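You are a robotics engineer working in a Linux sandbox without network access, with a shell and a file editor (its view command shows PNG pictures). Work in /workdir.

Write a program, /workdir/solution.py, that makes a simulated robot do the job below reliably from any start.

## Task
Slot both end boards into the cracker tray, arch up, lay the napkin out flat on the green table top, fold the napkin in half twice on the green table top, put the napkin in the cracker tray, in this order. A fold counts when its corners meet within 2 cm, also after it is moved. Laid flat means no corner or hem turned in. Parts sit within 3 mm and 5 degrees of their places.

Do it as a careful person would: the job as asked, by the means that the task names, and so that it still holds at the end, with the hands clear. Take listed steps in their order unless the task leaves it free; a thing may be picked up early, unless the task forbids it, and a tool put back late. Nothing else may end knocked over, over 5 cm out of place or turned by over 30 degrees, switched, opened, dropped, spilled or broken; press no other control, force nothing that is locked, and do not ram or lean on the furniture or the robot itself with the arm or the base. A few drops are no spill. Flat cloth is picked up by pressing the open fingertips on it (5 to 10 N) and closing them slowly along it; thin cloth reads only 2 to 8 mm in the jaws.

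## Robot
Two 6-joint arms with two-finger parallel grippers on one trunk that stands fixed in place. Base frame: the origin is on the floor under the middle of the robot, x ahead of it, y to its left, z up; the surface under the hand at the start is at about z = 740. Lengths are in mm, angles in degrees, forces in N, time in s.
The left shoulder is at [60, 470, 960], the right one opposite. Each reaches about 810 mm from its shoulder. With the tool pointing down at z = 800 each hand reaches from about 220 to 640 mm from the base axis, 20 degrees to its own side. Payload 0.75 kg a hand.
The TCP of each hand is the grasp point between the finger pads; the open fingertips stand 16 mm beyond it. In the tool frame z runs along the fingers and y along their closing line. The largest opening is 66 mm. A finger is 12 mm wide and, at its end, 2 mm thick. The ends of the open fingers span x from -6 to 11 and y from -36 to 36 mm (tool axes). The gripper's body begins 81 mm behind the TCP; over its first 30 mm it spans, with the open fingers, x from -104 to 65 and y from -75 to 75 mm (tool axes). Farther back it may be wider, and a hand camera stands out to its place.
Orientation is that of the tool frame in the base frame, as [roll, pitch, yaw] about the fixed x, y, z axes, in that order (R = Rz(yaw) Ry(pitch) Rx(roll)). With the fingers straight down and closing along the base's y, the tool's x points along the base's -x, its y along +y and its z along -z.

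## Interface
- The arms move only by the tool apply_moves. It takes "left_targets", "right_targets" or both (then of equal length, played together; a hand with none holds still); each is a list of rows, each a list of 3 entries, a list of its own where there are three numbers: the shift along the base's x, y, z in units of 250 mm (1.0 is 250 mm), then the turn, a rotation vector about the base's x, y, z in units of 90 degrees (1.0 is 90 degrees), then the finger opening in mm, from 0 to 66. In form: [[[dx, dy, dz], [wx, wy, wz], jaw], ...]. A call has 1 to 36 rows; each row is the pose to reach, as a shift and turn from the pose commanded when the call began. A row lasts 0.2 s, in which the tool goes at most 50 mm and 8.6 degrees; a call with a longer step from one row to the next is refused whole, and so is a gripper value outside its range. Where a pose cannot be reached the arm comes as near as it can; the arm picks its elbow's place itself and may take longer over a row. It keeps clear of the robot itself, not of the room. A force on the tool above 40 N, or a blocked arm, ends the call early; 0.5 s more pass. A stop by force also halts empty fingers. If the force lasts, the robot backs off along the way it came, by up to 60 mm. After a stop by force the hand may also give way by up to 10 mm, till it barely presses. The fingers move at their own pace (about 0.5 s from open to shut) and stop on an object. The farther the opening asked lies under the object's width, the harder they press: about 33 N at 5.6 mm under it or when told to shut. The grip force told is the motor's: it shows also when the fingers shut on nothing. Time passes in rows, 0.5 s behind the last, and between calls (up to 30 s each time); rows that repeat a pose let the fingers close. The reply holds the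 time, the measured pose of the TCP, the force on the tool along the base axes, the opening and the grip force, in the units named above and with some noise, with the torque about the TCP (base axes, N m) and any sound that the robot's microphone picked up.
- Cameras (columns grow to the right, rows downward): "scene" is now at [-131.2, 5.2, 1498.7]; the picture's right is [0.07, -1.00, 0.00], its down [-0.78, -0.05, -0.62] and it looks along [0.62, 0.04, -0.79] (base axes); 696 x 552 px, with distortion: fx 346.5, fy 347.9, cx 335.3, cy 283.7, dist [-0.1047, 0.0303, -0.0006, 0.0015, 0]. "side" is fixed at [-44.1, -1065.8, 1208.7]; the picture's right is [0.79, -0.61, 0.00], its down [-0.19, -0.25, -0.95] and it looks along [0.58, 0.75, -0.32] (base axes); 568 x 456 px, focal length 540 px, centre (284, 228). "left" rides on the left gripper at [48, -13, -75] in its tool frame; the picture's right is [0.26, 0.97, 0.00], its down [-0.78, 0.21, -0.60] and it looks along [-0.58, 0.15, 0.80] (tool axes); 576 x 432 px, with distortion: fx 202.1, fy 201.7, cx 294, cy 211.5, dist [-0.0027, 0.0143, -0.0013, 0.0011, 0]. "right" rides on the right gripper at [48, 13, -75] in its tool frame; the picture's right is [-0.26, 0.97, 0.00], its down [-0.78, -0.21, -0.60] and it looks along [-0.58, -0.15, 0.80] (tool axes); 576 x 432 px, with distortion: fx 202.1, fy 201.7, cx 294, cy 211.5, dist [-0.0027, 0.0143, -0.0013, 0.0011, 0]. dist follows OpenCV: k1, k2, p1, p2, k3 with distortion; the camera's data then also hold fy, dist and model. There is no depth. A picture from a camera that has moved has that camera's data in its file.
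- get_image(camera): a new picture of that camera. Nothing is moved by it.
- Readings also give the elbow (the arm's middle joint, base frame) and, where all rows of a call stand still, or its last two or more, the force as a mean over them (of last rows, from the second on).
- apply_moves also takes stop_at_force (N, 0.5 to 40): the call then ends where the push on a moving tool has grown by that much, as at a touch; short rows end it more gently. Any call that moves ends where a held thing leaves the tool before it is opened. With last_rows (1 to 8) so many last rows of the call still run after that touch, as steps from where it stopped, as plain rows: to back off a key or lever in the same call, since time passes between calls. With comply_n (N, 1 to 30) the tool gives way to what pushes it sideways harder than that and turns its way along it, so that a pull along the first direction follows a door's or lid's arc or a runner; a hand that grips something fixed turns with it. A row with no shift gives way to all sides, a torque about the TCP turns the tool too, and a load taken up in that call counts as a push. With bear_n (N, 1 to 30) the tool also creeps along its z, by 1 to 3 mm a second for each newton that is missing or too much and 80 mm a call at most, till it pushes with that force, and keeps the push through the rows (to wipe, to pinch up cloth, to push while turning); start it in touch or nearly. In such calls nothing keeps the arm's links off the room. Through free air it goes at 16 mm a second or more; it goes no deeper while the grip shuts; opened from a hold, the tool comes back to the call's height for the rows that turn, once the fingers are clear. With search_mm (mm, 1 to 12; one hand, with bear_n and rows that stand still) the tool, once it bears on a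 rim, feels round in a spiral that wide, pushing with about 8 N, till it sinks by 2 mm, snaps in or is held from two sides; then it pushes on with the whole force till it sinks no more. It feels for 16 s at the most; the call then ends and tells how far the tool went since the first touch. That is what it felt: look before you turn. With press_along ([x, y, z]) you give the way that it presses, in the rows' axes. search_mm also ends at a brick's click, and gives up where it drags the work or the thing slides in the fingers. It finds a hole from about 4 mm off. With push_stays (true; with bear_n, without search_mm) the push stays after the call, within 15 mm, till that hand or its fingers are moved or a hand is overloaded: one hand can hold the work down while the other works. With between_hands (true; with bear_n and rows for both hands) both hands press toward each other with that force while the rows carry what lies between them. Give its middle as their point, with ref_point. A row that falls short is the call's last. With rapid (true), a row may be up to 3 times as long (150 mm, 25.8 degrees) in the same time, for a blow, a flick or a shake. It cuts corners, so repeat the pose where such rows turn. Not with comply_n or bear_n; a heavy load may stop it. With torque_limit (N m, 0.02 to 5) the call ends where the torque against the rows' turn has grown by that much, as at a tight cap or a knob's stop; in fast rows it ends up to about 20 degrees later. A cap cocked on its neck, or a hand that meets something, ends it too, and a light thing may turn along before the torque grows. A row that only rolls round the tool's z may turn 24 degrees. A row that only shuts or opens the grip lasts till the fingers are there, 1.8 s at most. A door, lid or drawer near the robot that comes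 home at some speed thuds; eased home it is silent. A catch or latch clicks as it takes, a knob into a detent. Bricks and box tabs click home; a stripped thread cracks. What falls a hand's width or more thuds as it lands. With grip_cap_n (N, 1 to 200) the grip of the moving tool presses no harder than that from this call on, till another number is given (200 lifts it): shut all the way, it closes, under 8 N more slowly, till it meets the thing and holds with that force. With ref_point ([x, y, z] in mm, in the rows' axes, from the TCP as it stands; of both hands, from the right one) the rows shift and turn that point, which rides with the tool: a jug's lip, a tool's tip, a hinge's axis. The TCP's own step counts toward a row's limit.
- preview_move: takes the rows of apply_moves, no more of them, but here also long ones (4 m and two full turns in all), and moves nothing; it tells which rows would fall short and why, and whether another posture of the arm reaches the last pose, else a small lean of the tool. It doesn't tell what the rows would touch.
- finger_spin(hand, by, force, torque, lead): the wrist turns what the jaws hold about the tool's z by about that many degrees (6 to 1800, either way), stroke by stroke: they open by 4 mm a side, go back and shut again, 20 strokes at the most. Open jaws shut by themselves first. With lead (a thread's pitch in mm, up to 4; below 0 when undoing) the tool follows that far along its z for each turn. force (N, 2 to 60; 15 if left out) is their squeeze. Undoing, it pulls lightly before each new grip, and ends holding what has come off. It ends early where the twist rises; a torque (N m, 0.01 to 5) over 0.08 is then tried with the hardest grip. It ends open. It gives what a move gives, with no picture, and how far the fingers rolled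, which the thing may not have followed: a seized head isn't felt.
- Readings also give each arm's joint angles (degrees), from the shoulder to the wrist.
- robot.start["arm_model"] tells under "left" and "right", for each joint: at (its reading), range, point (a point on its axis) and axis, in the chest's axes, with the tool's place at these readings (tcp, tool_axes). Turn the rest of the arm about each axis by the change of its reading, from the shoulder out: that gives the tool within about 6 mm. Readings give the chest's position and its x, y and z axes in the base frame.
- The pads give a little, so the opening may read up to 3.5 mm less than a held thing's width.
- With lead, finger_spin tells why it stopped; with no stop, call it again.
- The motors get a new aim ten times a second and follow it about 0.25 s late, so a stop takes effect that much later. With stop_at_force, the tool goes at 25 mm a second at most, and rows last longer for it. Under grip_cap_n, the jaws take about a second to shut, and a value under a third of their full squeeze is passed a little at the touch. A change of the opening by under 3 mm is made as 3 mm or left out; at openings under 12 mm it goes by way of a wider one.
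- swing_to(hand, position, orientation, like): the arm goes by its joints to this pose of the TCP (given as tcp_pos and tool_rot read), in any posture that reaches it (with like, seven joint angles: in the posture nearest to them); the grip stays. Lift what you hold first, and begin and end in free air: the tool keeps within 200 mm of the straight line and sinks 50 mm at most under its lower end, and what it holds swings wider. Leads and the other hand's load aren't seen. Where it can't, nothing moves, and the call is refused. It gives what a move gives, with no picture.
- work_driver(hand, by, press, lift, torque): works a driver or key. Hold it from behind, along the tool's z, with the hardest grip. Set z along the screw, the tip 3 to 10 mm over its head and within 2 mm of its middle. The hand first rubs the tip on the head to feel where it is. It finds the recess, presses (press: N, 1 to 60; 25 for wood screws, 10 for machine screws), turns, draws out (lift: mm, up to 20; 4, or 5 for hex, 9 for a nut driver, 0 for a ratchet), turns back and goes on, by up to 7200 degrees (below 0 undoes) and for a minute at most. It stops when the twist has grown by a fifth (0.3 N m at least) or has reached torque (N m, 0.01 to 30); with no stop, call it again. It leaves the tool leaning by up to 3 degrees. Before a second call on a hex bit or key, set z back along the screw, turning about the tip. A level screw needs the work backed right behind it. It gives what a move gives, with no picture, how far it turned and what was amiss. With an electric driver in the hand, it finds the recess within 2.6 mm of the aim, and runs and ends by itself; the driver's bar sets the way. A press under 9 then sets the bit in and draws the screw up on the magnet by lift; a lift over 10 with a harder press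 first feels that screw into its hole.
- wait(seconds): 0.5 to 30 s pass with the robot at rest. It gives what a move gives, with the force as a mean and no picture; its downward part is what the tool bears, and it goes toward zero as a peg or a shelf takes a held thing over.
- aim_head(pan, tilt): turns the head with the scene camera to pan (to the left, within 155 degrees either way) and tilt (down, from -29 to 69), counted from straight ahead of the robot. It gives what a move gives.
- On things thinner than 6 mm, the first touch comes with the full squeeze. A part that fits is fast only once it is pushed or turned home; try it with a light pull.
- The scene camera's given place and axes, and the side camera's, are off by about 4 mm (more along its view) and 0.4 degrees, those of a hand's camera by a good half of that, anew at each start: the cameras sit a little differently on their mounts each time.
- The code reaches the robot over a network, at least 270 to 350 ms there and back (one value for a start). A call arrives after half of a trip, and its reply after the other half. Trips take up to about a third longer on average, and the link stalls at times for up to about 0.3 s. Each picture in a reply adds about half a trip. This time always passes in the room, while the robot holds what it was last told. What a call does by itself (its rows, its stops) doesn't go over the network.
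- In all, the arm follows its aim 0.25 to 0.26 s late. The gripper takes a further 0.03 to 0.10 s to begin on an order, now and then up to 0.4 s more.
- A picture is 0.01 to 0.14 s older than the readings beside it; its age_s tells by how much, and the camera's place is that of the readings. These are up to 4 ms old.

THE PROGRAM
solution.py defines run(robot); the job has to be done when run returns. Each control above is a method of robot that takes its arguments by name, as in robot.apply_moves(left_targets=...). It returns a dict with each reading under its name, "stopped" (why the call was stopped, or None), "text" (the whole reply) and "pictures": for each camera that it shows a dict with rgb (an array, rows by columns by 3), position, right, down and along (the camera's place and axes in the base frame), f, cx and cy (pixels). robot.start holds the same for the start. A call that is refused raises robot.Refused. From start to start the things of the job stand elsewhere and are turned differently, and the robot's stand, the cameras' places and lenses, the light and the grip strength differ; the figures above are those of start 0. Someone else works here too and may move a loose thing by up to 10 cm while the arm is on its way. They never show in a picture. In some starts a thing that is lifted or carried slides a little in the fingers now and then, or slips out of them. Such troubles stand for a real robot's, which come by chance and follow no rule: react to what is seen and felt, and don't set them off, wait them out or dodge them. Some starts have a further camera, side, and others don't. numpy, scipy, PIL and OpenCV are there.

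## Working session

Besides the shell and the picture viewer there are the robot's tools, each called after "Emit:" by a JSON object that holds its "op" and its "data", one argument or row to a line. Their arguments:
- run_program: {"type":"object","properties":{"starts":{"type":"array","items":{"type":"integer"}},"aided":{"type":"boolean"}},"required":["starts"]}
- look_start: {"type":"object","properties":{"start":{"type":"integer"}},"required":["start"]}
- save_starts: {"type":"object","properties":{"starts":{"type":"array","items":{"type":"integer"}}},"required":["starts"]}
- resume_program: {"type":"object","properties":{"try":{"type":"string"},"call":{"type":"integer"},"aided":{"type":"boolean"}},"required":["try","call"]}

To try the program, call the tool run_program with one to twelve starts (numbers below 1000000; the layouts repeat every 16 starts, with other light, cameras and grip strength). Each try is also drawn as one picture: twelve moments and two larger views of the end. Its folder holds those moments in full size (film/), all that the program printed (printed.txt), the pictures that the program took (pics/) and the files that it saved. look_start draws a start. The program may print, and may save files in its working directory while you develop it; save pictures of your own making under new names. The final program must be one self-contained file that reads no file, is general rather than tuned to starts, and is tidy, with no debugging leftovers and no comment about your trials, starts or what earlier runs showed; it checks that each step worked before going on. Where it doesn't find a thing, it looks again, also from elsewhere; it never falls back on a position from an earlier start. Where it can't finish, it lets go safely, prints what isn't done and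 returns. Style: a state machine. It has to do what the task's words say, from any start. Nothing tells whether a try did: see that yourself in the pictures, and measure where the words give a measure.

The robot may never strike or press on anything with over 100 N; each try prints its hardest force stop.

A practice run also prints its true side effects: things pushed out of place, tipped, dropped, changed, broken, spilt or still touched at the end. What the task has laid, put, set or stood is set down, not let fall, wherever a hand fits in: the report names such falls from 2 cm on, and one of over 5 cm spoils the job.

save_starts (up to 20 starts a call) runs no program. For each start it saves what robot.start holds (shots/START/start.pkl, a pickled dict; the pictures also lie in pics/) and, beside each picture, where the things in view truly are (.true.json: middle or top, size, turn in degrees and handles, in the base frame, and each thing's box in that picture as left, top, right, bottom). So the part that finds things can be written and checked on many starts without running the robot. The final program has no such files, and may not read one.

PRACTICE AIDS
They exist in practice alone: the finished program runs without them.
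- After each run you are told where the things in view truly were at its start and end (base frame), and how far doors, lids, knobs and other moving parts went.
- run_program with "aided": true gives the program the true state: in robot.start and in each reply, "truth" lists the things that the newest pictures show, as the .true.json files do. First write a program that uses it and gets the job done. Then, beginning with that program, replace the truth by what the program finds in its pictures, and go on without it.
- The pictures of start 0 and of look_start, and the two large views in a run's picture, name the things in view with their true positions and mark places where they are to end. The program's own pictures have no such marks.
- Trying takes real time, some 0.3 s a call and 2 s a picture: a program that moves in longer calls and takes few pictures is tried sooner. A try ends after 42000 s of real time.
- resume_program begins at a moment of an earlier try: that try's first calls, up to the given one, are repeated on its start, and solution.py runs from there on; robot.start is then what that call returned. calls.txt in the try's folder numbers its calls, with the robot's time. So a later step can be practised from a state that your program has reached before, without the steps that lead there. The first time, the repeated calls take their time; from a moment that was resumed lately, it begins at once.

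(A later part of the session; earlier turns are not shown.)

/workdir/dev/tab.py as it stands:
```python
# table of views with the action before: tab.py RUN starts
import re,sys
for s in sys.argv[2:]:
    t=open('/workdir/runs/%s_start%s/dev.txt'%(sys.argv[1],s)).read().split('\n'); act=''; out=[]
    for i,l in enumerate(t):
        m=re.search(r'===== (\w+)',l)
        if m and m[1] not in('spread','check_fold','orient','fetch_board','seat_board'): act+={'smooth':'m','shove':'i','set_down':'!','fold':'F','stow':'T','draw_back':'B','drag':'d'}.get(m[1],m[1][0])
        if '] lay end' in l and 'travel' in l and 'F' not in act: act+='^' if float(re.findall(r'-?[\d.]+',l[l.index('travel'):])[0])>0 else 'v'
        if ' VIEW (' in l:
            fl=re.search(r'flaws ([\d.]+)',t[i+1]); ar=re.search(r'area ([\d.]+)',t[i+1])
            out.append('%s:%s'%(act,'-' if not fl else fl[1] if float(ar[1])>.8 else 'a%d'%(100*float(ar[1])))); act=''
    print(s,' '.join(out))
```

Emit:
{"op": "run_program", "data": {
  "starts": [48,49,50,51,52,53,55,57,58,60,61,62],
  "aided": true
}}

```text
start 48: the program ran to its end; ended at 885 s after 352 calls; force stops 0; side effects: none; picture: runs/065_start48/film.png
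truly, at the start (base frame, mm): cracker tray middle [418.0, -350.0, 761.0], turned -8.0 degrees; end board middle [612.0, -293.0, 775.0], turned -100.0 degrees; end board middle [655.0, -301.0, 775.0], turned -100.0 degrees; napkin middle [425.0, 376.0, 759.0], its own corners [[376.0, 390.0, 740.0], [350.0, 308.0, 741.0], [526.0, 376.0, 741.0], [437.0, 501.0, 741.0]], 28% lying open; green table top top [595.0, 40.0, 740.0], turned -90.0 degrees; cracker tray top [418.0, -350.0, 748.0], turned -8.0 degrees; pineapple pulp bundle middle [365.0, -740.0, 763.0], turned -90.0 degrees; small saucer middle [365.0, -740.0, 748.0], turned -90.0 degrees; juice glass middle [345.0, -855.0, 765.0], turned -90.0 degrees; wooden piston middle [400.0, -635.0, 763.0], turned -90.0 degrees; perforated sleeve middle [535.0, -665.0, 775.0], turned -90.0 degrees; juice pan middle [519.0, -815.0, 753.0], turned -90.0 degrees; press frame middle [472.0, -1040.0, 858.0], turned -90.0 degrees
truly, at the end (base frame, mm): cracker tray middle [415.0, -350.0, 761.0], turned -9.0 degrees; end board middle [397.0, -464.0, 777.0], turned -8.0 degrees; end board middle [433.0, -234.0, 777.0], turned -9.0 degrees; napkin middle [527.0, 67.0, 744.0], its own corners [[566.0, 121.0, 749.0], [601.0, -80.0, 741.0], [594.0, -105.0, 741.0], [600.0, 150.0, 761.0]], 41% lying open; green table top top [595.0, 40.0, 740.0], turned -90.0 degrees; cracker tray top [415.0, -350.0, 748.0], turned -9.0 degrees; wooden piston middle [400.0, -635.0, 763.0], turned -90.0 degrees; pineapple pulp bundle middle [365.0, -740.0, 763.0], turned -90.0 degrees; small saucer middle [365.0, -740.0, 748.0], turned -90.0 degrees; perforated sleeve middle [535.0, -665.0, 775.0], turned -90.0 degrees
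seat_board: the board did not go into its slot
seat_board: the board did not go into its slot
The napkin does not lie neatly folded; laying it out again.
The napkin does not lie neatly folded; laying it out again.
b?b?dhtitiihiFapdhhFpdh$ 1 5,1) (600,150,21) top 25 open 0.41 d [ 26  46 204 228 231 256]
calls 352 sim 884 real 4703

start 49: the program ran to its end; ended at 718 s after 259 calls; force stops 1, the hardest at 40 N; side effects: none; picture: runs/065_start49/film.png
truly, at the start (base frame, mm): cracker tray middle [449.0, -191.0, 761.0], turned -166.0 degrees; end board middle [701.0, -272.0, 775.0], turned -118.0 degrees; end board middle [740.0, -292.0, 775.0], turned -118.0 degrees; napkin middle [422.0, 370.0, 758.0], its own corners [[381.0, 408.0, 741.0], [324.0, 338.0, 741.0], [523.0, 322.0, 741.0], [490.0, 478.0, 741.0]], 28% lying open; green table top top [645.0, 40.0, 740.0], turned -90.0 degrees; cracker tray top [449.0, -191.0, 748.0], turned -166.0 degrees; pineapple pulp bundle middle [415.0, -740.0, 763.0], turned -90.0 degrees; small saucer middle [415.0, -740.0, 748.0], turned -90.0 degrees; juice glass middle [395.0, -855.0, 765.0], turned -90.0 degrees; wooden piston middle [450.0, -635.0, 763.0], turned -90.0 degrees; perforated sleeve middle [585.0, -665.0, 775.0], turned -90.0 degrees; juice pan middle [569.0, -815.0, 753.0], turned -90.0 degrees
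truly, at the end (base frame, mm): cracker tray middle [449.0, -192.0, 761.0], turned -166.0 degrees; end board middle [422.0, -78.0, 777.0], turned -166.0 degrees; end board middle [476.0, -304.0, 777.0], turned -166.0 degrees; napkin middle [432.0, 73.0, 747.0], its own corners [[523.0, -6.0, 744.0], [380.0, 28.0, 741.0], [347.0, 289.0, 752.0], [624.0, 123.0, 741.0]], 56% lying open; green table top top [645.0, 40.0, 740.0], turned -90.0 degrees; cracker tray top [449.0, -192.0, 748.0], turned -166.0 degrees; wooden piston middle [450.0, -635.0, 763.0], turned -90.0 degrees; pineapple pulp bundle middle [415.0, -740.0, 763.0], turned -90.0 degrees; small saucer middle [415.0, -740.0, 748.0], turned -90.0 degrees
hang: there is no room to lay the napkin out
hang: the napkin slipped from the fingers
bbdhhhhhh!hhh!hh$ 1 9,12) (624,123,1) top 37 open 0.56 d [147 164 262 263 323 344]
calls 259 sim 718 real 4538

start 50: the program ran to its end; ended at 875 s after 336 calls; force stops 0; side effects: none; picture: runs/065_start50/film.png
truly, at the start (base frame, mm): cracker tray middle [420.0, -344.0, 761.0], turned 176.0 degrees; end board middle [635.0, -310.0, 775.0], turned -120.0 degrees; end board middle [673.0, -332.0, 775.0], turned -120.0 degrees; napkin middle [454.0, 333.0, 758.0], its own corners [[426.0, 385.0, 741.0], [341.0, 343.0, 741.0], [533.0, 252.0, 741.0], [528.0, 413.0, 743.0]], 29% lying open; green table top top [595.0, 40.0, 740.0], turned -90.0 degrees; cracker tray top [420.0, -344.0, 748.0], turned 176.0 degrees; pineapple pulp bundle middle [365.0, -740.0, 763.0], turned -90.0 degrees; small saucer middle [365.0, -740.0, 748.0], turned -90.0 degrees; juice glass middle [345.0, -855.0, 765.0], turned -90.0 degrees; wooden piston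 middle [400.0, -635.0, 763.0], turned -90.0 degrees; perforated sleeve middle [535.0, -665.0, 775.0], turned -90.0 degrees; juice pan middle [519.0, -815.0, 753.0], turned -90.0 degrees; leaflet middle [723.0, 115.0, 873.0], turned -78.0 degrees; press frame middle [472.0, -1040.0, 858.0], turned -90.0 degrees
truly, at the end (base frame, mm): cracker tray middle [418.0, -344.0, 761.0], turned 176.0 degrees; end board middle [412.0, -459.0, 777.0], turned -4.0 degrees; end board middle [426.0, -229.0, 777.0], turned -4.0 degrees; napkin middle [340.0, 23.0, 751.0], its own corners [[305.0, -113.0, 753.0], [366.0, 80.0, 760.0], [418.0, 15.0, 741.0], [316.0, -62.0, 763.0]], 25% lying open; green table top top [595.0, 40.0, 740.0], turned -90.0 degrees; cracker tray top [418.0, -344.0, 748.0], turned 176.0 degrees; wooden piston middle [400.0, -635.0, 763.0], turned -90.0 degrees; pineapple pulp bundle middle [365.0, -740.0, 763.0], turned -90.0 degrees; small saucer middle [365.0, -740.0, 748.0], turned -90.0 degrees; perforated sleeve middle [535.0, -665.0, 775.0], turned -90.0 degrees
The napkin is not all in the tray; laying it out again.
bbdhtitiititihiFaTir!pdh$ 1 5,1) (316,-62,23) top 41 open 0.25 d [ 53  85 130 151 171 203]
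calls 336 sim 874 real 4430

start 51: the program ran to its end; ended at 531 s after 211 calls; force stops 0; side effects: none; picture: runs/065_start51/film.png
truly, at the start (base frame, mm): cracker tray middle [424.0, -257.0, 761.0], turned -95.0 degrees; end board middle [646.0, -157.0, 775.0], turned -86.0 degrees; end board middle [690.0, -154.0, 775.0], turned -86.0 degrees; napkin middle [503.0, 403.0, 756.0], its own corners [[456.0, 439.0, 740.0], [428.0, 330.0, 741.0], [617.0, 362.0, 741.0], [582.0, 530.0, 741.0]], 32% lying open; green table top top [595.0, 90.0, 740.0], turned -90.0 degrees; cracker tray top [424.0, -257.0, 748.0], turned -95.0 degrees; pineapple pulp bundle middle [365.0, -690.0, 763.0], turned -90.0 degrees; small saucer middle [365.0, -690.0, 748.0], turned -90.0 degrees; juice glass middle [345.0, -805.0, 765.0], turned -90.0 degrees; wooden piston middle [400.0, -585.0, 763.0], turned -90.0 degrees; perforated sleeve middle [535.0, -615.0, 775.0], turned -90.0 degrees; juice pan middle [519.0, -765.0, 753.0], turned -90.0 degrees; press frame middle [472.0, -990.0, 858.0], turned -90.0 degrees
truly, at the end (base frame, mm): cracker tray middle [424.0, -255.0, 761.0], turned -95.0 degrees; end board middle [309.0, -245.0, 777.0], turned -95.0 degrees; end board middle [540.0, -264.0, 777.0], turned -95.0 degrees; napkin middle [432.0, -260.0, 754.0], its own corners [[495.0, -348.0, 766.0], [495.0, -339.0, 765.0], [504.0, -347.0, 760.0], [507.0, -337.0, 750.0]], 24% lying open; green table top top [595.0, 90.0, 740.0], turned -90.0 degrees; cracker tray top [424.0, -255.0, 748.0], turned -95.0 degrees; wooden piston middle [400.0, -585.0, 763.0], turned -90.0 degrees; pineapple pulp bundle middle [365.0, -690.0, 763.0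], turned -90.0 degrees; small saucer middle [365.0, -690.0, 748.0], turned -90.0 degrees; perforated sleeve middle [535.0, -615.0, 775.0], turned -90.0 degrees; juice glass middle [345.0, -805.0, 765.0], turned -90.0 degrees
bbdhththtiFaaTi 4 ,-347,20) (507,-337,10) top 37 open 0.24 d [ 9 11 13 14 19 23]
calls 211 sim 530 real 2519

start 52: the program ran to its end; ended at 415 s after 176 calls; force stops 0; side effects: none; picture: runs/065_start52/film.png
truly, at the start (base frame, mm): cracker tray middle [351.0, -256.0, 761.0], turned -87.0 degrees; end board middle [565.0, -134.0, 775.0], turned -111.0 degrees; end board middle [606.0, -149.0, 775.0], turned -111.0 degrees; napkin middle [397.0, 352.0, 759.0], its own corners [[378.0, 427.0, 741.0], [302.0, 354.0, 741.0], [480.0, 277.0, 741.0], [510.0, 408.0, 741.0]], 26% lying open; green table top top [545.0, 90.0, 740.0], turned -90.0 degrees; cracker tray top [351.0, -256.0, 748.0], turned -87.0 degrees; pineapple pulp bundle middle [315.0, -690.0, 763.0], turned -90.0 degrees; small saucer middle [315.0, -690.0, 748.0], turned -90.0 degrees; wooden piston middle [350.0, -585.0, 763.0], turned -90.0 degrees; perforated sleeve middle [485.0, -615.0, 775.0], turned -90.0 degrees; juice glass middle [295.0, -805.0, 765.0], turned -90.0 degrees; juice pan middle [469.0, -765.0, 753.0], turned -90.0 degrees; press frame middle [422.0, -990.0, 858.0], turned -90.0 degrees
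truly, at the end (base frame, mm): cracker tray middle [351.0, -255.0, 761.0], turned -87.0 degrees; end board middle [235.0, -262.0, 777.0], turned -87.0 degrees; end board middle [468.0, -248.0, 777.0], turned -87.0 degrees; napkin middle [341.0, -231.0, 759.0], its own corners [[275.0, -336.0, 770.0], [278.0, -336.0, 769.0], [276.0, -344.0, 778.0], [367.0, -249.0, 748.0]], 24% lying open; green table top top [545.0, 90.0, 740.0], turned -90.0 degrees; cracker tray top [351.0, -255.0, 748.0], turned -87.0 degrees; wooden piston middle [350.0, -585.0, 763.0], turned -90.0 degrees; pineapple pulp bundle middle [315.0, -690.0, 763.0], turned -90.0 degrees; small saucer middle [315.0, -690.0, 748.0], turned -90.0 degrees; perforated sleeve middle [485.0, -615.0, 775.0], turned -90.0 degrees; juice glass middle [295.0, -805.0, 765.0], turned -90.0 degrees
bbdhhtiFaTi 4 ,38) (367,-249,8) top 58 open 0.24 d [  3  11  12 126 129 135]
calls 176 sim 414 real 2095

start 53: the program ran to its end; ended at 388 s after 161 calls; force stops 0; side effects: none; picture: runs/065_start53/film.png
truly, at the start (base frame, mm): cracker tray middle [412.0, -325.0, 761.0], turned -97.0 degrees; end board middle [634.0, -233.0, 775.0], turned -101.0 degrees; end board middle [677.0, -242.0, 775.0], turned -101.0 degrees; napkin middle [461.0, 363.0, 758.0], its own corners [[439.0, 423.0, 741.0], [358.0, 369.0, 744.0], [551.0, 301.0, 741.0], [537.0, 446.0, 741.0]], 24% lying open; green table top top [595.0, 40.0, 740.0], turned -90.0 degrees; cracker tray top [412.0, -325.0, 748.0], turned -97.0 degrees; board rack middle [656.0, -237.0, 749.0], turned -101.0 degrees; leaflet middle [747.0, 118.0, 873.0], turned -87.0 degrees
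truly, at the end (base frame, mm): cracker tray middle [413.0, -323.0, 761.0], turned -97.0 degrees; end board middle [298.0, -308.0, 777.0], turned -97.0 degrees; end board middle [529.0, -337.0, 777.0], turned -97.0 degrees; napkin middle [432.0, -326.0, 751.0], its own corners [[484.0, -426.0, 770.0], [489.0, -417.0, 764.0], [477.0, -425.0, 758.0], [490.0, -420.0, 758.0]], 26% lying open; green table top top [595.0, 40.0, 740.0], turned -90.0 degrees; cracker tray top [413.0, -323.0, 748.0], turned -97.0 degrees; wooden piston middle [400.0, -635.0, 763.0], turned -90.0 degrees; pineapple pulp bundle middle [365.0, -740.0, 763.0], turned -90.0 degrees; small saucer middle [365.0, -740.0, 748.0], turned -90.0 degrees; perforated sleeve middle [535.0, -665.0, 775.0], turned -90.0 degrees
bbdhtiFaTi 4 ,-425,18) (490,-420,18) top 30 open 0.26 d [ 7 12 14 14 15 16]
calls 161 sim 387 real 1834

start 55: the program ran to its end; ended at 205 s after 110 calls; force stops 0; side effects: none; picture: runs/065_start55/film.png
truly, at the start (base frame, mm): cracker tray middle [462.0, -347.0, 761.0], turned 92.0 degrees; end board middle [663.0, -233.0, 775.0], turned -81.0 degrees; end board middle [706.0, -226.0, 775.0], turned -81.0 degrees; napkin middle [449.0, 323.0, 758.0], its own corners [[412.0, 355.0, 741.0], [344.0, 309.0, 742.0], [527.0, 256.0, 741.0], [544.0, 413.0, 741.0]], 28% lying open; green table top top [645.0, 40.0, 740.0], turned -90.0 degrees; cracker tray top [462.0, -347.0, 748.0], turned 92.0 degrees; pineapple pulp bundle middle [415.0, -740.0, 763.0], turned -90.0 degrees; small saucer middle [415.0, -740.0, 748.0], turned -90.0 degrees; juice glass middle [395.0, -855.0, 765.0], turned -90.0 degrees; wooden piston middle [450.0, -635.0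, 763.0], turned -90.0 degrees; perforated sleeve middle [585.0, -665.0, 775.0], turned -90.0 degrees; juice pan middle [569.0, -815.0, 753.0], turned -90.0 degrees
truly, at the end (base frame, mm): cracker tray middle [462.0, -345.0, 761.0], turned 92.0 degrees; end board middle [345.0, -349.0, 777.0], turned -88.0 degrees; end board middle [601.0, -347.0, 751.0], turned -87.0 degrees; napkin middle [449.0, 323.0, 758.0], its own corners [[412.0, 355.0, 741.0], [344.0, 309.0, 742.0], [527.0, 256.0, 741.0], [544.0, 413.0, 741.0]], 28% lying open; green table top top [645.0, 40.0, 740.0], turned -90.0 degrees; cracker tray top [462.0, -345.0, 748.0], turned 92.0 degrees; wooden piston middle [450.0, -635.0, 763.0], turned -90.0 degrees; pineapple pulp bundle middle [415.0, -740.0, 763.0], turned -90.0 degrees; small saucer middle [415.0, -740.0, 748.0], turned -90.0 degrees
fetch_board: a pose is out of the right arm's reach
fetch_board: a pose is out of the right arm's reach
seat_board: the right arm did not arrive
fetch_board: the rack is not to be seen
fetch_board: the rack is not to be seen
fetch_board: the rack is not to be seen
fetch_board: the rack is not to be seen
b?b?bb?b?b?b?b?bg 0 56,1) (544,413,1) top 61 open 0.28 d [ 82 144 152 158 191 225]
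calls 110 sim 205 real 484

start 57: the program ran to its end; ended at 601 s after 241 calls; force stops 0; side effects: none; picture: runs/065_start57/film.png
truly, at the start (base frame, mm): cracker tray middle [362.0, -301.0, 761.0], turned -89.0 degrees; end board middle [583.0, -216.0, 775.0], turned -77.0 degrees; end board middle [626.0, -206.0, 775.0], turned -77.0 degrees; napkin middle [403.0, 327.0, 756.0], its own corners [[345.0, 357.0, 740.0], [303.0, 263.0, 741.0], [500.0, 318.0, 741.0], [441.0, 462.0, 741.0]], 33% lying open; green table top top [545.0, 40.0, 740.0], turned -90.0 degrees; cracker tray top [362.0, -301.0, 748.0], turned -89.0 degrees; pineapple pulp bundle middle [315.0, -740.0, 763.0], turned -90.0 degrees; small saucer middle [315.0, -740.0, 748.0], turned -90.0 degrees; wooden piston middle [350.0, -635.0, 763.0], turned -90.0 degrees; juice glass middle [295.0, -855.0, 765.0], turned -90.0 degrees; perforated sleeve middle [485.0, -665.0, 775.0], turned -90.0 degrees; juice pan middle [469.0, -815.0, 753.0], turned -90.0 degrees; press frame middle [422.0, -1040.0, 858.0], turned -90.0 degrees
truly, at the end (base frame, mm): cracker tray middle [361.0, -298.0, 761.0], turned -89.0 degrees; end board middle [245.0, -299.0, 777.0], turned -89.0 degrees; end board middle [478.0, -295.0, 777.0], turned -89.0 degrees; napkin middle [373.0, -299.0, 751.0], its own corners [[447.0, -385.0, 749.0], [450.0, -385.0, 750.0], [441.0, -387.0, 753.0], [444.0, -379.0, 759.0]], 26% lying open; green table top top [545.0, 40.0, 740.0], turned -90.0 degrees; cracker tray top [361.0, -298.0, 748.0], turned -89.0 degrees; wooden piston middle [350.0, -635.0, 763.0], turned -90.0 degrees; pineapple pulp bundle middle [315.0, -740.0, 763.0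], turned -90.0 degrees; perforated sleeve middle [485.0, -665.0, 775.0], turned -90.0 degrees; small saucer middle [315.0, -740.0, 748.0], turned -90.0 degrees
bbdhtitiihiFaaTi 4 ,-387,13) (444,-379,19) top 29 open 0.26 d [ 3  7 10 10 12 12]
calls 241 sim 601 real 2643

start 58: the program ran to its end; ended at 490 s after 195 calls; force stops 0; side effects: none; picture: runs/065_start58/film.png
truly, at the start (base frame, mm): cracker tray middle [358.0, -330.0, 761.0], turned -94.0 degrees; end board middle [549.0, -142.0, 775.0], turned -101.0 degrees; end board middle [592.0, -151.0, 775.0], turned -101.0 degrees; napkin middle [368.0, 307.0, 759.0], its own corners [[337.0, 347.0, 741.0], [260.0, 296.0, 741.0], [458.0, 227.0, 741.0], [481.0, 399.0, 762.0]], 30% lying open; green table top top [545.0, 40.0, 740.0], turned -90.0 degrees; cracker tray top [358.0, -330.0, 748.0], turned -94.0 degrees; pineapple pulp bundle middle [315.0, -740.0, 763.0], turned -90.0 degrees; small saucer middle [315.0, -740.0, 748.0], turned -90.0 degrees; wooden piston middle [350.0, -635.0, 763.0], turned -90.0 degrees; perforated sleeve middle [485.0, -665.0, 775.0], turned -90.0 degrees; juice glass middle [295.0, -855.0, 765.0], turned -90.0 degrees; juice pan middle [469.0, -815.0, 753.0], turned -90.0 degrees; leaflet middle [734.0, 78.0, 873.0], turned -91.0 degrees; board rack middle [570.0, -146.0, 749.0], turned -101.0 degrees; press frame middle [422.0, -1040.0, 858.0], turned -90.0 degrees
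truly, at the end (base frame, mm): cracker tray middle [358.0, -329.0, 761.0], turned -94.0 degrees; end board middle [242.0, -320.0, 777.0], turned -94.0 degrees; end board middle [474.0, -338.0, 777.0], turned -94.0 degrees; napkin middle [374.0, -333.0, 753.0], its own corners [[439.0, -426.0, 750.0], [440.0, -427.0, 759.0], [426.0, -409.0, 783.0], [440.0, -412.0, 770.0]], 24% lying open; green table top top [545.0, 40.0, 740.0], turned -90.0 degrees; cracker tray top [358.0, -329.0, 748.0], turned -94.0 degrees; wooden piston middle [350.0, -635.0, 763.0], turned -90.0 degrees; pineapple pulp bundle middle [315.0, -740.0, 763.0], turned -90.0 degrees; perforated sleeve middle [485.0, -665.0, 775.0], turned -90.0 degrees; small saucer middle [315.0, -740.0, 748.0], turned -90.0 degrees
bbdhhhiiFaTi 4 ,-409,43) (440,-412,30) top 43 open 0.24 d [ 9 19 19 24 33 39]
calls 195 sim 489 real 2401

start 60: the program ran to its end; ended at 193 s after 104 calls; force stops 0; side effects: none; picture: runs/065_start60/film.png
truly, at the start (base frame, mm): cracker tray middle [409.0, -299.0, 761.0], turned -98.0 degrees; end board middle [644.0, -271.0, 775.0], turned -124.0 degrees; end board middle [681.0, -296.0, 775.0], turned -124.0 degrees; napkin middle [437.0, 291.0, 757.0], its own corners [[389.0, 340.0, 740.0], [327.0, 268.0, 742.0], [538.0, 235.0, 741.0], [494.0, 418.0, 741.0]], 33% lying open; green table top top [595.0, 40.0, 740.0], turned -90.0 degrees; cracker tray top [409.0, -299.0, 748.0], turned -98.0 degrees; pineapple pulp bundle middle [365.0, -740.0, 763.0], turned -90.0 degrees; small saucer middle [365.0, -740.0, 748.0], turned -90.0 degrees; wooden piston middle [400.0, -635.0, 763.0], turned -90.0 degrees; juice glass middle [345.0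, -855.0, 765.0], turned -90.0 degrees; perforated sleeve middle [535.0, -665.0, 775.0], turned -90.0 degrees; juice pan middle [519.0, -815.0, 753.0], turned -90.0 degrees; leaflet middle [761.0, 108.0, 873.0], turned -102.0 degrees; press frame middle [472.0, -1040.0, 858.0], turned -90.0 degrees
truly, at the end (base frame, mm): cracker tray middle [409.0, -299.0, 761.0], turned -98.0 degrees; end board middle [616.0, -244.0, 755.0], turned -123.0 degrees; end board middle [682.0, -296.0, 775.0], turned -123.0 degrees; napkin middle [437.0, 291.0, 757.0], its own corners [[389.0, 340.0, 740.0], [327.0, 268.0, 742.0], [538.0, 235.0, 741.0], [494.0, 418.0, 741.0]], 33% lying open; green table top top [595.0, 40.0, 740.0], turned -90.0 degrees; cracker tray top [409.0, -299.0, 748.0], turned -98.0 degrees; wooden piston middle [400.0, -635.0, 763.0], turned -90.0 degrees; pineapple pulp bundle middle [365.0, -740.0, 763.0], turned -90.0 degrees; small saucer middle [365.0, -740.0, 748.0], turned -90.0 degrees; perforated sleeve middle [535.0, -665.0, 775.0], turned -90.0 degrees
fetch_board: the board slipped from the fingers
fetch_board: the board is not where it was
fetch_board: the rack is not to be seen
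fetch_board: the board is not where it was
fetch_board: the rack is not to be seen
fetch_board: the rack is not to be seen
fetch_board: the rack is not to be seen
fetch_board: the rack is not to be seen
b?b?b?b?b?b?b?b?bg 0 35,1) (494,418,1) top 65 open 0.33 d [ 95 131 182 188 214 224]
calls 104 sim 192 real 439

start 61: the program ran to its end; ended at 77 s after 41 calls; force stops 0; side effects: none; picture: runs/065_start61/film.png
truly, at the start (base frame, mm): cracker tray middle [363.0, -240.0, 761.0], turned -93.0 degrees; end board middle [573.0, -130.0, 775.0], turned -118.0 degrees; end board middle [612.0, -151.0, 775.0], turned -118.0 degrees; napkin middle [368.0, 427.0, 761.0], its own corners [[323.0, 470.0, 741.0], [273.0, 386.0, 748.0], [477.0, 423.0, 741.0], [433.0, 533.0, 741.0]], 24% lying open; green table top top [545.0, 90.0, 740.0], turned -90.0 degrees; cracker tray top [363.0, -240.0, 748.0], turned -93.0 degrees; pineapple pulp bundle middle [315.0, -690.0, 763.0], turned -90.0 degrees; small saucer middle [315.0, -690.0, 748.0], turned -90.0 degrees; wooden piston middle [350.0, -585.0, 763.0], turned -90.0 degrees; perforated sleeve middle [485.0, -615.0, 775.0], turned -90.0 degrees; juice glass middle [295.0, -805.0, 765.0], turned -90.0 degrees; juice pan middle [469.0, -765.0, 753.0], turned -90.0 degrees; press frame middle [422.0, -990.0, 858.0], turned -90.0 degrees
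truly, at the end (base frame, mm): cracker tray middle [363.0, -240.0, 761.0], turned -93.0 degrees; end board middle [361.0, -241.0, 777.0], turned 41.0 degrees; end board middle [612.0, -151.0, 775.0], turned -118.0 degrees; napkin middle [368.0, 427.0, 761.0], its own corners [[323.0, 470.0, 741.0], [273.0, 386.0, 748.0], [477.0, 423.0, 741.0], [433.0, 533.0, 741.0]], 24% lying open; green table top top [545.0, 90.0, 740.0], turned -90.0 degrees; cracker tray top [363.0, -240.0, 748.0], turned -93.0 degrees; wooden piston middle [350.0, -585.0, 763.0], turned -90.0 degrees; pineapple pulp bundle middle [315.0, -690.0, 763.0], turned -90.0 degrees; small saucer middle [315.0, -690.0, 748.0], turned -90.0 degrees; perforated sleeve middle [485.0, -615.0, 775.0], turned -90.0 degrees; juice glass middle [295.0, -805.0, 765.0], turned -90.0 degrees
seat_board: the slot is out of reach
seat_board: the slot is out of reach
seat_board: the slot is out of reach
seat_board: the slot is out of reach
seat_board: the slot is out of reach
seat_board: the slot is out of reach
seat_board: the slot is out of reach
seat_board: the slot is out of reach
seat_board: the slot is out of reach
seat_board: the slot is out of reach
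b??????????g 0 23,1) (433,533,1) top 63 open 0.24 d [ 98 118 127 161 207 217]
calls 41 sim 77 real 199

start 62: the program ran to its end; ended at 986 s after 367 calls; force stops 0; side effects: none; picture: runs/065_start62/film.png
truly, at the start (base frame, mm): cracker tray middle [420.0, -298.0, 761.0], turned -83.0 degrees; end board middle [648.0, -265.0, 775.0], turned -74.0 degrees; end board middle [690.0, -253.0, 775.0], turned -74.0 degrees; napkin middle [459.0, 288.0, 760.0], its own corners [[441.0, 351.0, 741.0], [354.0, 302.0, 744.0], [549.0, 203.0, 741.0], [567.0, 363.0, 741.0]], 26% lying open; green table top top [595.0, 40.0, 740.0], turned -90.0 degrees; cracker tray top [420.0, -298.0, 748.0], turned -83.0 degrees; pineapple pulp bundle middle [365.0, -740.0, 763.0], turned -90.0 degrees; small saucer middle [365.0, -740.0, 748.0], turned -90.0 degrees; wooden piston middle [400.0, -635.0, 763.0], turned -90.0 degrees; juice glass middle [345.0, -855.0, 765.0], turned -90.0 degrees; perforated sleeve middle [535.0, -665.0, 775.0], turned -90.0 degrees; juice pan middle [519.0, -815.0, 753.0], turned -90.0 degrees
truly, at the end (base frame, mm): cracker tray middle [420.0, -295.0, 761.0], turned -84.0 degrees; end board middle [305.0, -307.0, 777.0], turned -84.0 degrees; end board middle [535.0, -282.0, 777.0], turned -84.0 degrees; napkin middle [455.0, 54.0, 741.0], its own corners [[629.0, -118.0, 741.0], [616.0, 213.0, 753.0], [281.0, 225.0, 743.0], [285.0, -114.0, 741.0]], 100% lying open; green table top top [595.0, 40.0, 740.0], turned -90.0 degrees; cracker tray top [420.0, -295.0, 748.0], turned -84.0 degrees; wooden piston middle [400.0, -635.0, 763.0], turned -90.0 degrees; pineapple pulp bundle middle [365.0, -740.0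, 763.0], turned -90.0 degrees; small saucer middle [365.0, -740.0, 748.0], turned -90.0 degrees; perforated sleeve middle [535.0, -665.0, 775.0], turned -90.0 degrees
bbdhhiihtiihiihtiihiih$ 1 5,3) (285,-114,1) top 13 open 1.00 d [331 335 339 344 465 489]
calls 367 sim 985 real 4571
```

```bash
cd /workdir
cat src/f_boards.py; python3 dev/tab.py 065 48 49 50 51 52 53 57 58 62
```

```text
# ---------------------------------------------------------------- the end boards

GRIP_Z, BOARD_JAW, SLOT_DEPTH, CARRY_LIFT = BOARD_HEIGHT - 13, 30.0, WALL_TOP - TRAY_FLOOR, 84.0
GRIPS = [(yaw, lean, along) for yaw in (0, 180) for lean in (30, 35, 20, 10, 0) for along in (0, -15, 15, -30, 30, -42, 42)]


def board_grip(yaw, lean, along):
    """The tool on a board's top edge, in the board's axes."""
    return tool_pose([along, 0, GRIP_Z], yaw, lean) @ pose([-PAD_X, 0, 0])


def keeps_clear(T, gap, bodies, margin=4.0):
    points = apply(T, hand_points(gap))
    low = points[points[:, 2] < PLATFORM_TOP + 6]
    return not np.any(low[:, 0] < PLATFORM_X + 6) and all(body.clearance(points) > margin for body in bodies)


def ease(arm, T, heights):
    """A cost that grows toward the end of the arm's reach at a pose and these heights over it; inf beyond."""
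    slack = min(arm.slack(shifted(T, UP * height)) for height in heights)
    return np.inf if slack < 2 else (max(9 - slack, 0) / 4) ** 2


def tipped_poses(arm, board, grip, height):
    """(cost, tool pose, degrees) for a grip on a board that is tipped toward the robot about this height."""
    pivot = pose(UP * height)
    for tipped in (0, 4, 8, 12, 18, 26):
        T = board @ pivot @ pose(rotation=rot_x(tipped)) @ inverse(pivot) @ grip
        cost = ease(arm, T, (0, 45)) + (tipped / 6) ** 2 + 8 * (tipped > 8)
        if cost < np.inf:
            yield cost, T, tipped
        if cost < 0.5:
            return


def ways_to_take(arm, board, others, grips=GRIPS):
    """(cost, tool pose, opening, grip) for a board in the rack."""
    found = []
    for yaw, lean, along in grips:
        grip = board_grip(yaw, lean, along)
        for cost, T, tipped in tipped_poses(arm, board, grip, 25):
            if keeps_clear(T, BOARD_JAW, others):
                found.append((cost + ((lean - 30) / 25) ** 2 + (along / 40) ** 2, T, BOARD_JAW + 0.7 * tipped, grip))
    return sorted(found, key=lambda way: way[0])


def ways_to_seat(arm, start, grip, tray, side):
    """(cost, the board's pose in the tray's axes) for a board held with this grip, coming from the start pose."""
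    found = []
    for half_turn in (0, 180):
        seat = slot_pose(side) @ pose(rotation=rot_z(half_turn))
        T = tray[0].frame.world @ seat @ grip
        cost = ease(arm, T, (0, CARRY_LIFT))
        if cost < np.inf and keeps_clear(T, BOARD_JAW, tray):
            roll = arm.joints(T)[5]
            found.append((cost + (max(abs(roll) - 110, 0) / 50) ** 2 + abs(roll - arm.joints(start)[5]) / 150, seat))
    return sorted(found, key=lambda way: way[0])


def plan_fetch(arm, rack, tray, side):
    """The best (tool pose, opening) that takes the rack's nearest board so that it can go into this slot."""
    plans = []
    for cost, T, jaw, grip in ways_to_take(arm, rack[1].frame.world, rack[2:] + tray)[:30]:
        plans += [(cost + way[0], T, jaw) for way in ways_to_seat(arm, T, grip, tray, side)[:1]]
    if not plans:
        raise Setback("the board is out of reach")
    return min(plans, key=lambda plan: plan[0])[1:]


def plan_pull(arm, rack, grip, tray, table, before):
    """The least (move in its own axes, tool pose) that brings the rack within easy reach, after the moves before."""
    home, options = rack[0].frame.world, []
    outline = np.array([[x, y, 0] for x in np.linspace(-118, 118, 9) for y in (-40, 40)])
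    walls = Body(Solid([box([-125, 125], [-128, 128], [-50, 50])]), tray[0].frame)
    margin = min(walls.clearance(apply(home, outline)) - 1, 10)
    tallest = max(table.at(table.height, apply(home, outline)).max(), TABLE_Z + LOW_THINGS)
    for shift, swing in itertools.product((0, 10, 20, 30, 38, 55, 75), (0, -7, 7, -14, 14, -21, 21)):
        move = pose([0, -shift, 0], rot_z(swing))
        T, (distance, angle) = home @ move, apart(before @ move, pose())
        held = min(tipped_poses(arm, T @ rack[1].frame.local, grip, 8), key=lambda way: way[0], default=None)
        if (held is None or walls.clearance(apply(T, outline)) < margin
                or table.at(table.height, apply(T, outline)).max() > tallest):
            continue
        cost = 0.5 * held[0] + 3 * (shift != 0 or swing != 0) + (distance / 25) ** 2 + (angle / 15) ** 2
        cost += 30 * (distance > 42 or angle > 24)
        if len(rack) == 3:
            ways = ways_to_take(arm, T @ rack[2].frame.guess, tray, GRIPS[::3])
            cost += ways[0][0] if ways else 60
        options.append((cost, move, held[1]))
    return min(options, key=lambda option: option[0])[1:] if options else (pose(), None)


class Joiner:
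    """Moves boards from the rack into the tray with one hand, watching with its camera and the scene camera."""

    def __init__(self, rig, arm):
        self.rig, self.arm = rig, arm
        self.drift, self.grip = np.eye(4), None

    def look(self):
        return [self.rig.look(self.arm, 1.5, 0.5), self.rig.look()]

    def measure(self, shots, bodies, others=()):
        """Fits bodies to the pictures and notes how far the hand truly is from its reading; returns the agreements."""
        scores = fit(shots, bodies, others, outline=(9, 5), edge=(3, 2, 1.5))
        self.drift = self.arm.pose @ inverse(shots[0].hand.world)
        return scores

    def go(self, path, **options):
        return self.rig.move({self.arm: [self.drift @ T for T in path]}, **options)

    def back_off(self):
        self.rig.grip([self.arm], BOARD_JAW)
        self.rig.move({self.arm: self.arm.nearest(shifted(self.arm.pose, UP * 55))}, speed=110)
        self.grip = None

    def holds(self):
        return 5.0 < self.arm.gap < 13.0

    def take(self, rack, T, jaw, tray):
        """Shuts the fingers on the rack's nearest board; returns the rack's bodies as seen from close by."""
        rig, arm = self.rig, self.arm
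        on_board = inverse(rack[1].frame.world) @ T
        rig.travel({arm: shifted(T, UP * 45)}, jaw=jaw, height=880)
        rack = rack_bodies(rack[0].frame.world, [np.sign(body.frame.guess[1, 3]) for body in rack[1:]])
        scores = self.measure(self.look(), rack, tray)
        if scores[:, 1].mean() < 0.45:
            raise Setback("the board is not where it was")
        T = rack[1].frame.world @ on_board
        if self.go([shifted(T, UP * 30), T], speed=70, hold=1)["stopped"]:
            self.back_off()
            raise Setback("the fingers met something on the way to the board")
        rig.settle({arm: self.drift @ T})
        rig.grip([arm], 0.0)
        if not self.holds():
            self.back_off()
            raise Setback("the fingers did not get hold of the board")
        seen = inverse(rack[1].frame.world) @ inverse(self.drift) @ arm.pose
        yaw = 0 if seen[0, 0] > 0 else 180
        lean = math.degrees(math.atan2(seen[0, 2], -seen[2, 2])) * (1 if yaw == 0 else -1)
        self.grip = tool_pose(seen[:3, 3] * [1, 0, 1], yaw, lean)
        return rack

    def pull(self, T):
        """Slides the rack over the table by the board that is held in it."""
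        self.go([shifted(inverse(self.drift) @ self.arm.pose, UP * 1.5), shifted(T, UP * 1.5)], speed=45, hold=1)

    def lift(self):
        """Draws the board straight up to the height at which it is carried."""
        arm, start = self.arm, self.arm.pose
        rise = TABLE_Z + RACK_FLOOR + GRIP_Z + CARRY_LIFT - start[2, 3]
        if rise > 45:
            self.rig.move({arm: shifted(start, UP * 20)}, speed=50)
            self.rig.move({arm: [arm.nearest(shifted(start, UP * height)) for height in (45, rise)]}, speed=120)
        if not self.holds():
            raise Setback("the board slipped from the fingers")

    def board_in_hand(self, shots, others):
        """The held board as the pictures show it: where it was gripped, or else where it has slid to."""
        best, at_pads = (0.0, None), pose(self.grip[:3, 3])
        for drop, tilt in itertools.product((0, 9, -9, 18), (0, 10, -10, 22, -22)):
            slid = inverse(self.grip) @ at_pads @ pose(-UP * drop, rot_y(tilt)) @ inverse(at_pads)
            board = Body(BOARD, Frame(slid, Play([5, 0.3, 4], [0.4, 3, 0.4]), Frame(self.arm.pose)))
            _, score = best_fit(shots, [[board]], others, outline=(9, 5), edge=(3, 2), likeness=board_likeness)
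            best = max(best, (score, board.frame.local), key=lambda found: found[0])
            if score > 0.6:
                break
        if best[0] < 0.3:
            raise Setback("the board is not to be seen in the fingers")
        return Body(BOARD, Frame(best[1], Play([4, 0.3, 4], [0.4, 3, 0.4]), shots[0].hand))

    def aim(self, tray, seated):
        """Measures the tray and the board in the hand anew; returns the tray's bodies."""
        shots, tray = self.look(), tray_bodies(tray[0].frame.world, seated)
        board = self.board_in_hand(shots, tray)
        scores = self.measure(shots, tray + [board])
        self.grip = inverse(board.frame.local)
        if scores[:, 0].max() < 0.5:
            raise Setback("the tray is not where it was")
        return tray

    def seat(self, tray, seat, seated):
        """Enters one end of the board, lays it against the wall, then levels the board and presses it down."""
        def at(height, along=0.0, tilt=0.0):
            return tray[0].frame.world @ seat @ pose([along * end, 0, height], rot_y(tilt * end)) @ self.grip

        rig, arm, end = self.rig, self.arm, np.sign(self.grip[0, 0])
        self.drift = np.eye(4)
        rig.travel({arm: at(SLOT_DEPTH + 20)}, height=TABLE_Z + GRIP_Z + CARRY_LIFT)
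        for _ in range(3):
            tray = self.aim(tray, seated)
            goal = self.drift @ at(SLOT_DEPTH + 20)
            if np.dot(apart(arm.pose, goal), [1.0, 2.0]) < 12:
                break
            if not keeps_clear(at(0), BOARD_JAW, tray):
                raise Setback("the board has turned too far in the fingers")
            rig.move({arm: goal}, speed=80)
        self.go([at(SLOT_DEPTH + 12, -2.5, 3.5)], speed=60, hold=1)
        rig.settle({arm: self.drift @ at(SLOT_DEPTH + 12, -2.5, 3.5)}, 1.2)
        way = [at(SLOT_DEPTH - 3, -2.5, 3.5), at(SLOT_DEPTH - 3, 1.8, 3.5), at(SLOT_DEPTH - 12, 1.5)]
        if not self.go(way, speed=22, hold=1, stop_at_force=22)["stopped"]:
            self.go([at(12, 1.5)], speed=25, stop_at_force=22)
            rig.play({arm: [(arm.q, 0.0)] * 6}, bear_n=9, press_along=DOWN)
        if self.holds() and (inverse(self.drift) @ arm.pose)[2, 3] < at(7)[2, 3]:
            tray = self.aim(tray, seated)
            off = inverse(at(0) @ inverse(self.grip)) @ inverse(self.drift) @ arm.pose @ inverse(self.grip)
            feet = apply(off, box([-BOARD_HALF, BOARD_HALF], [0], [0]))
            if np.abs(feet[:, 1]).max() < 4 and feet[:, 2].max() < 4:
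                self.back_off()
                return tray
        rig.move({arm: arm.nearest(shifted(arm.pose, UP * 45))}, speed=70)
        raise Setback("the board did not go into its slot")

    def stand_in(self, tray):
        """Stands the held board on the tray's floor, across its corners, and lets go."""
        poses = [tray[0].frame.world @ pose(UP * TRAY_FLOOR, rot_z(yaw)) @ self.grip for yaw in (45, 135, 225, 315)]
        T = max(poses, key=self.arm.slack)
        self.rig.travel({self.arm: shifted(T, UP * 30)}, height=TABLE_Z + GRIP_Z + CARRY_LIFT + 20)
        self.rig.move({self.arm: T}, speed=25, stop_at_force=10)
        self.back_off()
48 cc:a28 d:a45 h^:5.1 t:6.2 iB:a80 :1.4 t:1.4 iB:5.2 :1.1 iB:4.9 :1.2 hv:1.0 iB:4.6 :0.9 F:a27 a:a27 :a27 p:a33 d:a33 hv:a53 h^:0.9 F:a27 :a27 p:a40 d:a39 h^:a41
49 :a23 d:a46 hv:a47 hv:a62 h:a63 hv:a55 hv:a54 h!:a40 hv:a56 hv:a49 h!:a47 hv:a38 hv:a56
50 :a31 d:a60 h^:4.0 t:a80 iB:a73 :4.9 t:4.7 iB:a79 :4.6 iB:a80 :3.9 t:6.7 iB:a76 :3.0 t:6.5 iB:6.4 :1.9 hv:3.6 iB:8.4 :0.6 F:a26 a:a27 Ti:a10 :a10 r!:a21 p:a25 d:a25 hv:a24
51 :a31 d:a70 h^:5.4 t:6.6 h:5.2 t:a79 hv:3.6 t:5.5 iB:a78 :0.8 F:a27 a:a27 a:a27 Ti:-
52 :a26 d:a39 hv:a68 h^:0.7 t:5.0 iB:a73 :0.5 F:a26 a:a25 Ti:-
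53 :a25 d:a63 h^:1.3 t:2.9 iB:5.9 :1.0 F:a27 a:a27 Ti:-
57 :a32 d:a67 h^:5.0 t:5.9 iB:a66 :3.1 t:1.7 iB:a74 :1.1 iB:a76 :1.0 hv:1.2 iB:a75 :0.5 F:a27 a:a26 a:a26 Ti:-
58 :a30 d:a53 h^:a80 h:a80 hv:4.0 iB:a65 :3.7 iB:a75 :0.5 F:a25 a:a26 Ti:-
62 :a25 d:a52 hv:a74 h^:2.1 iB:4.4 :2.0 iB:4.2 :2.1 hv:1.1 t:2.0 iB:4.8 :2.3 iB:4.5 :2.3 h^:2.3 iB:4.5 :2.2 iB:4.4 :2.3 hv:1.1 t:2.9 iB:4.7 :2.2 iB:4.7 :2.1 h^:2.2 iB:4.9 :2.3 iB:4.4 :2.3 hv:1.2
```

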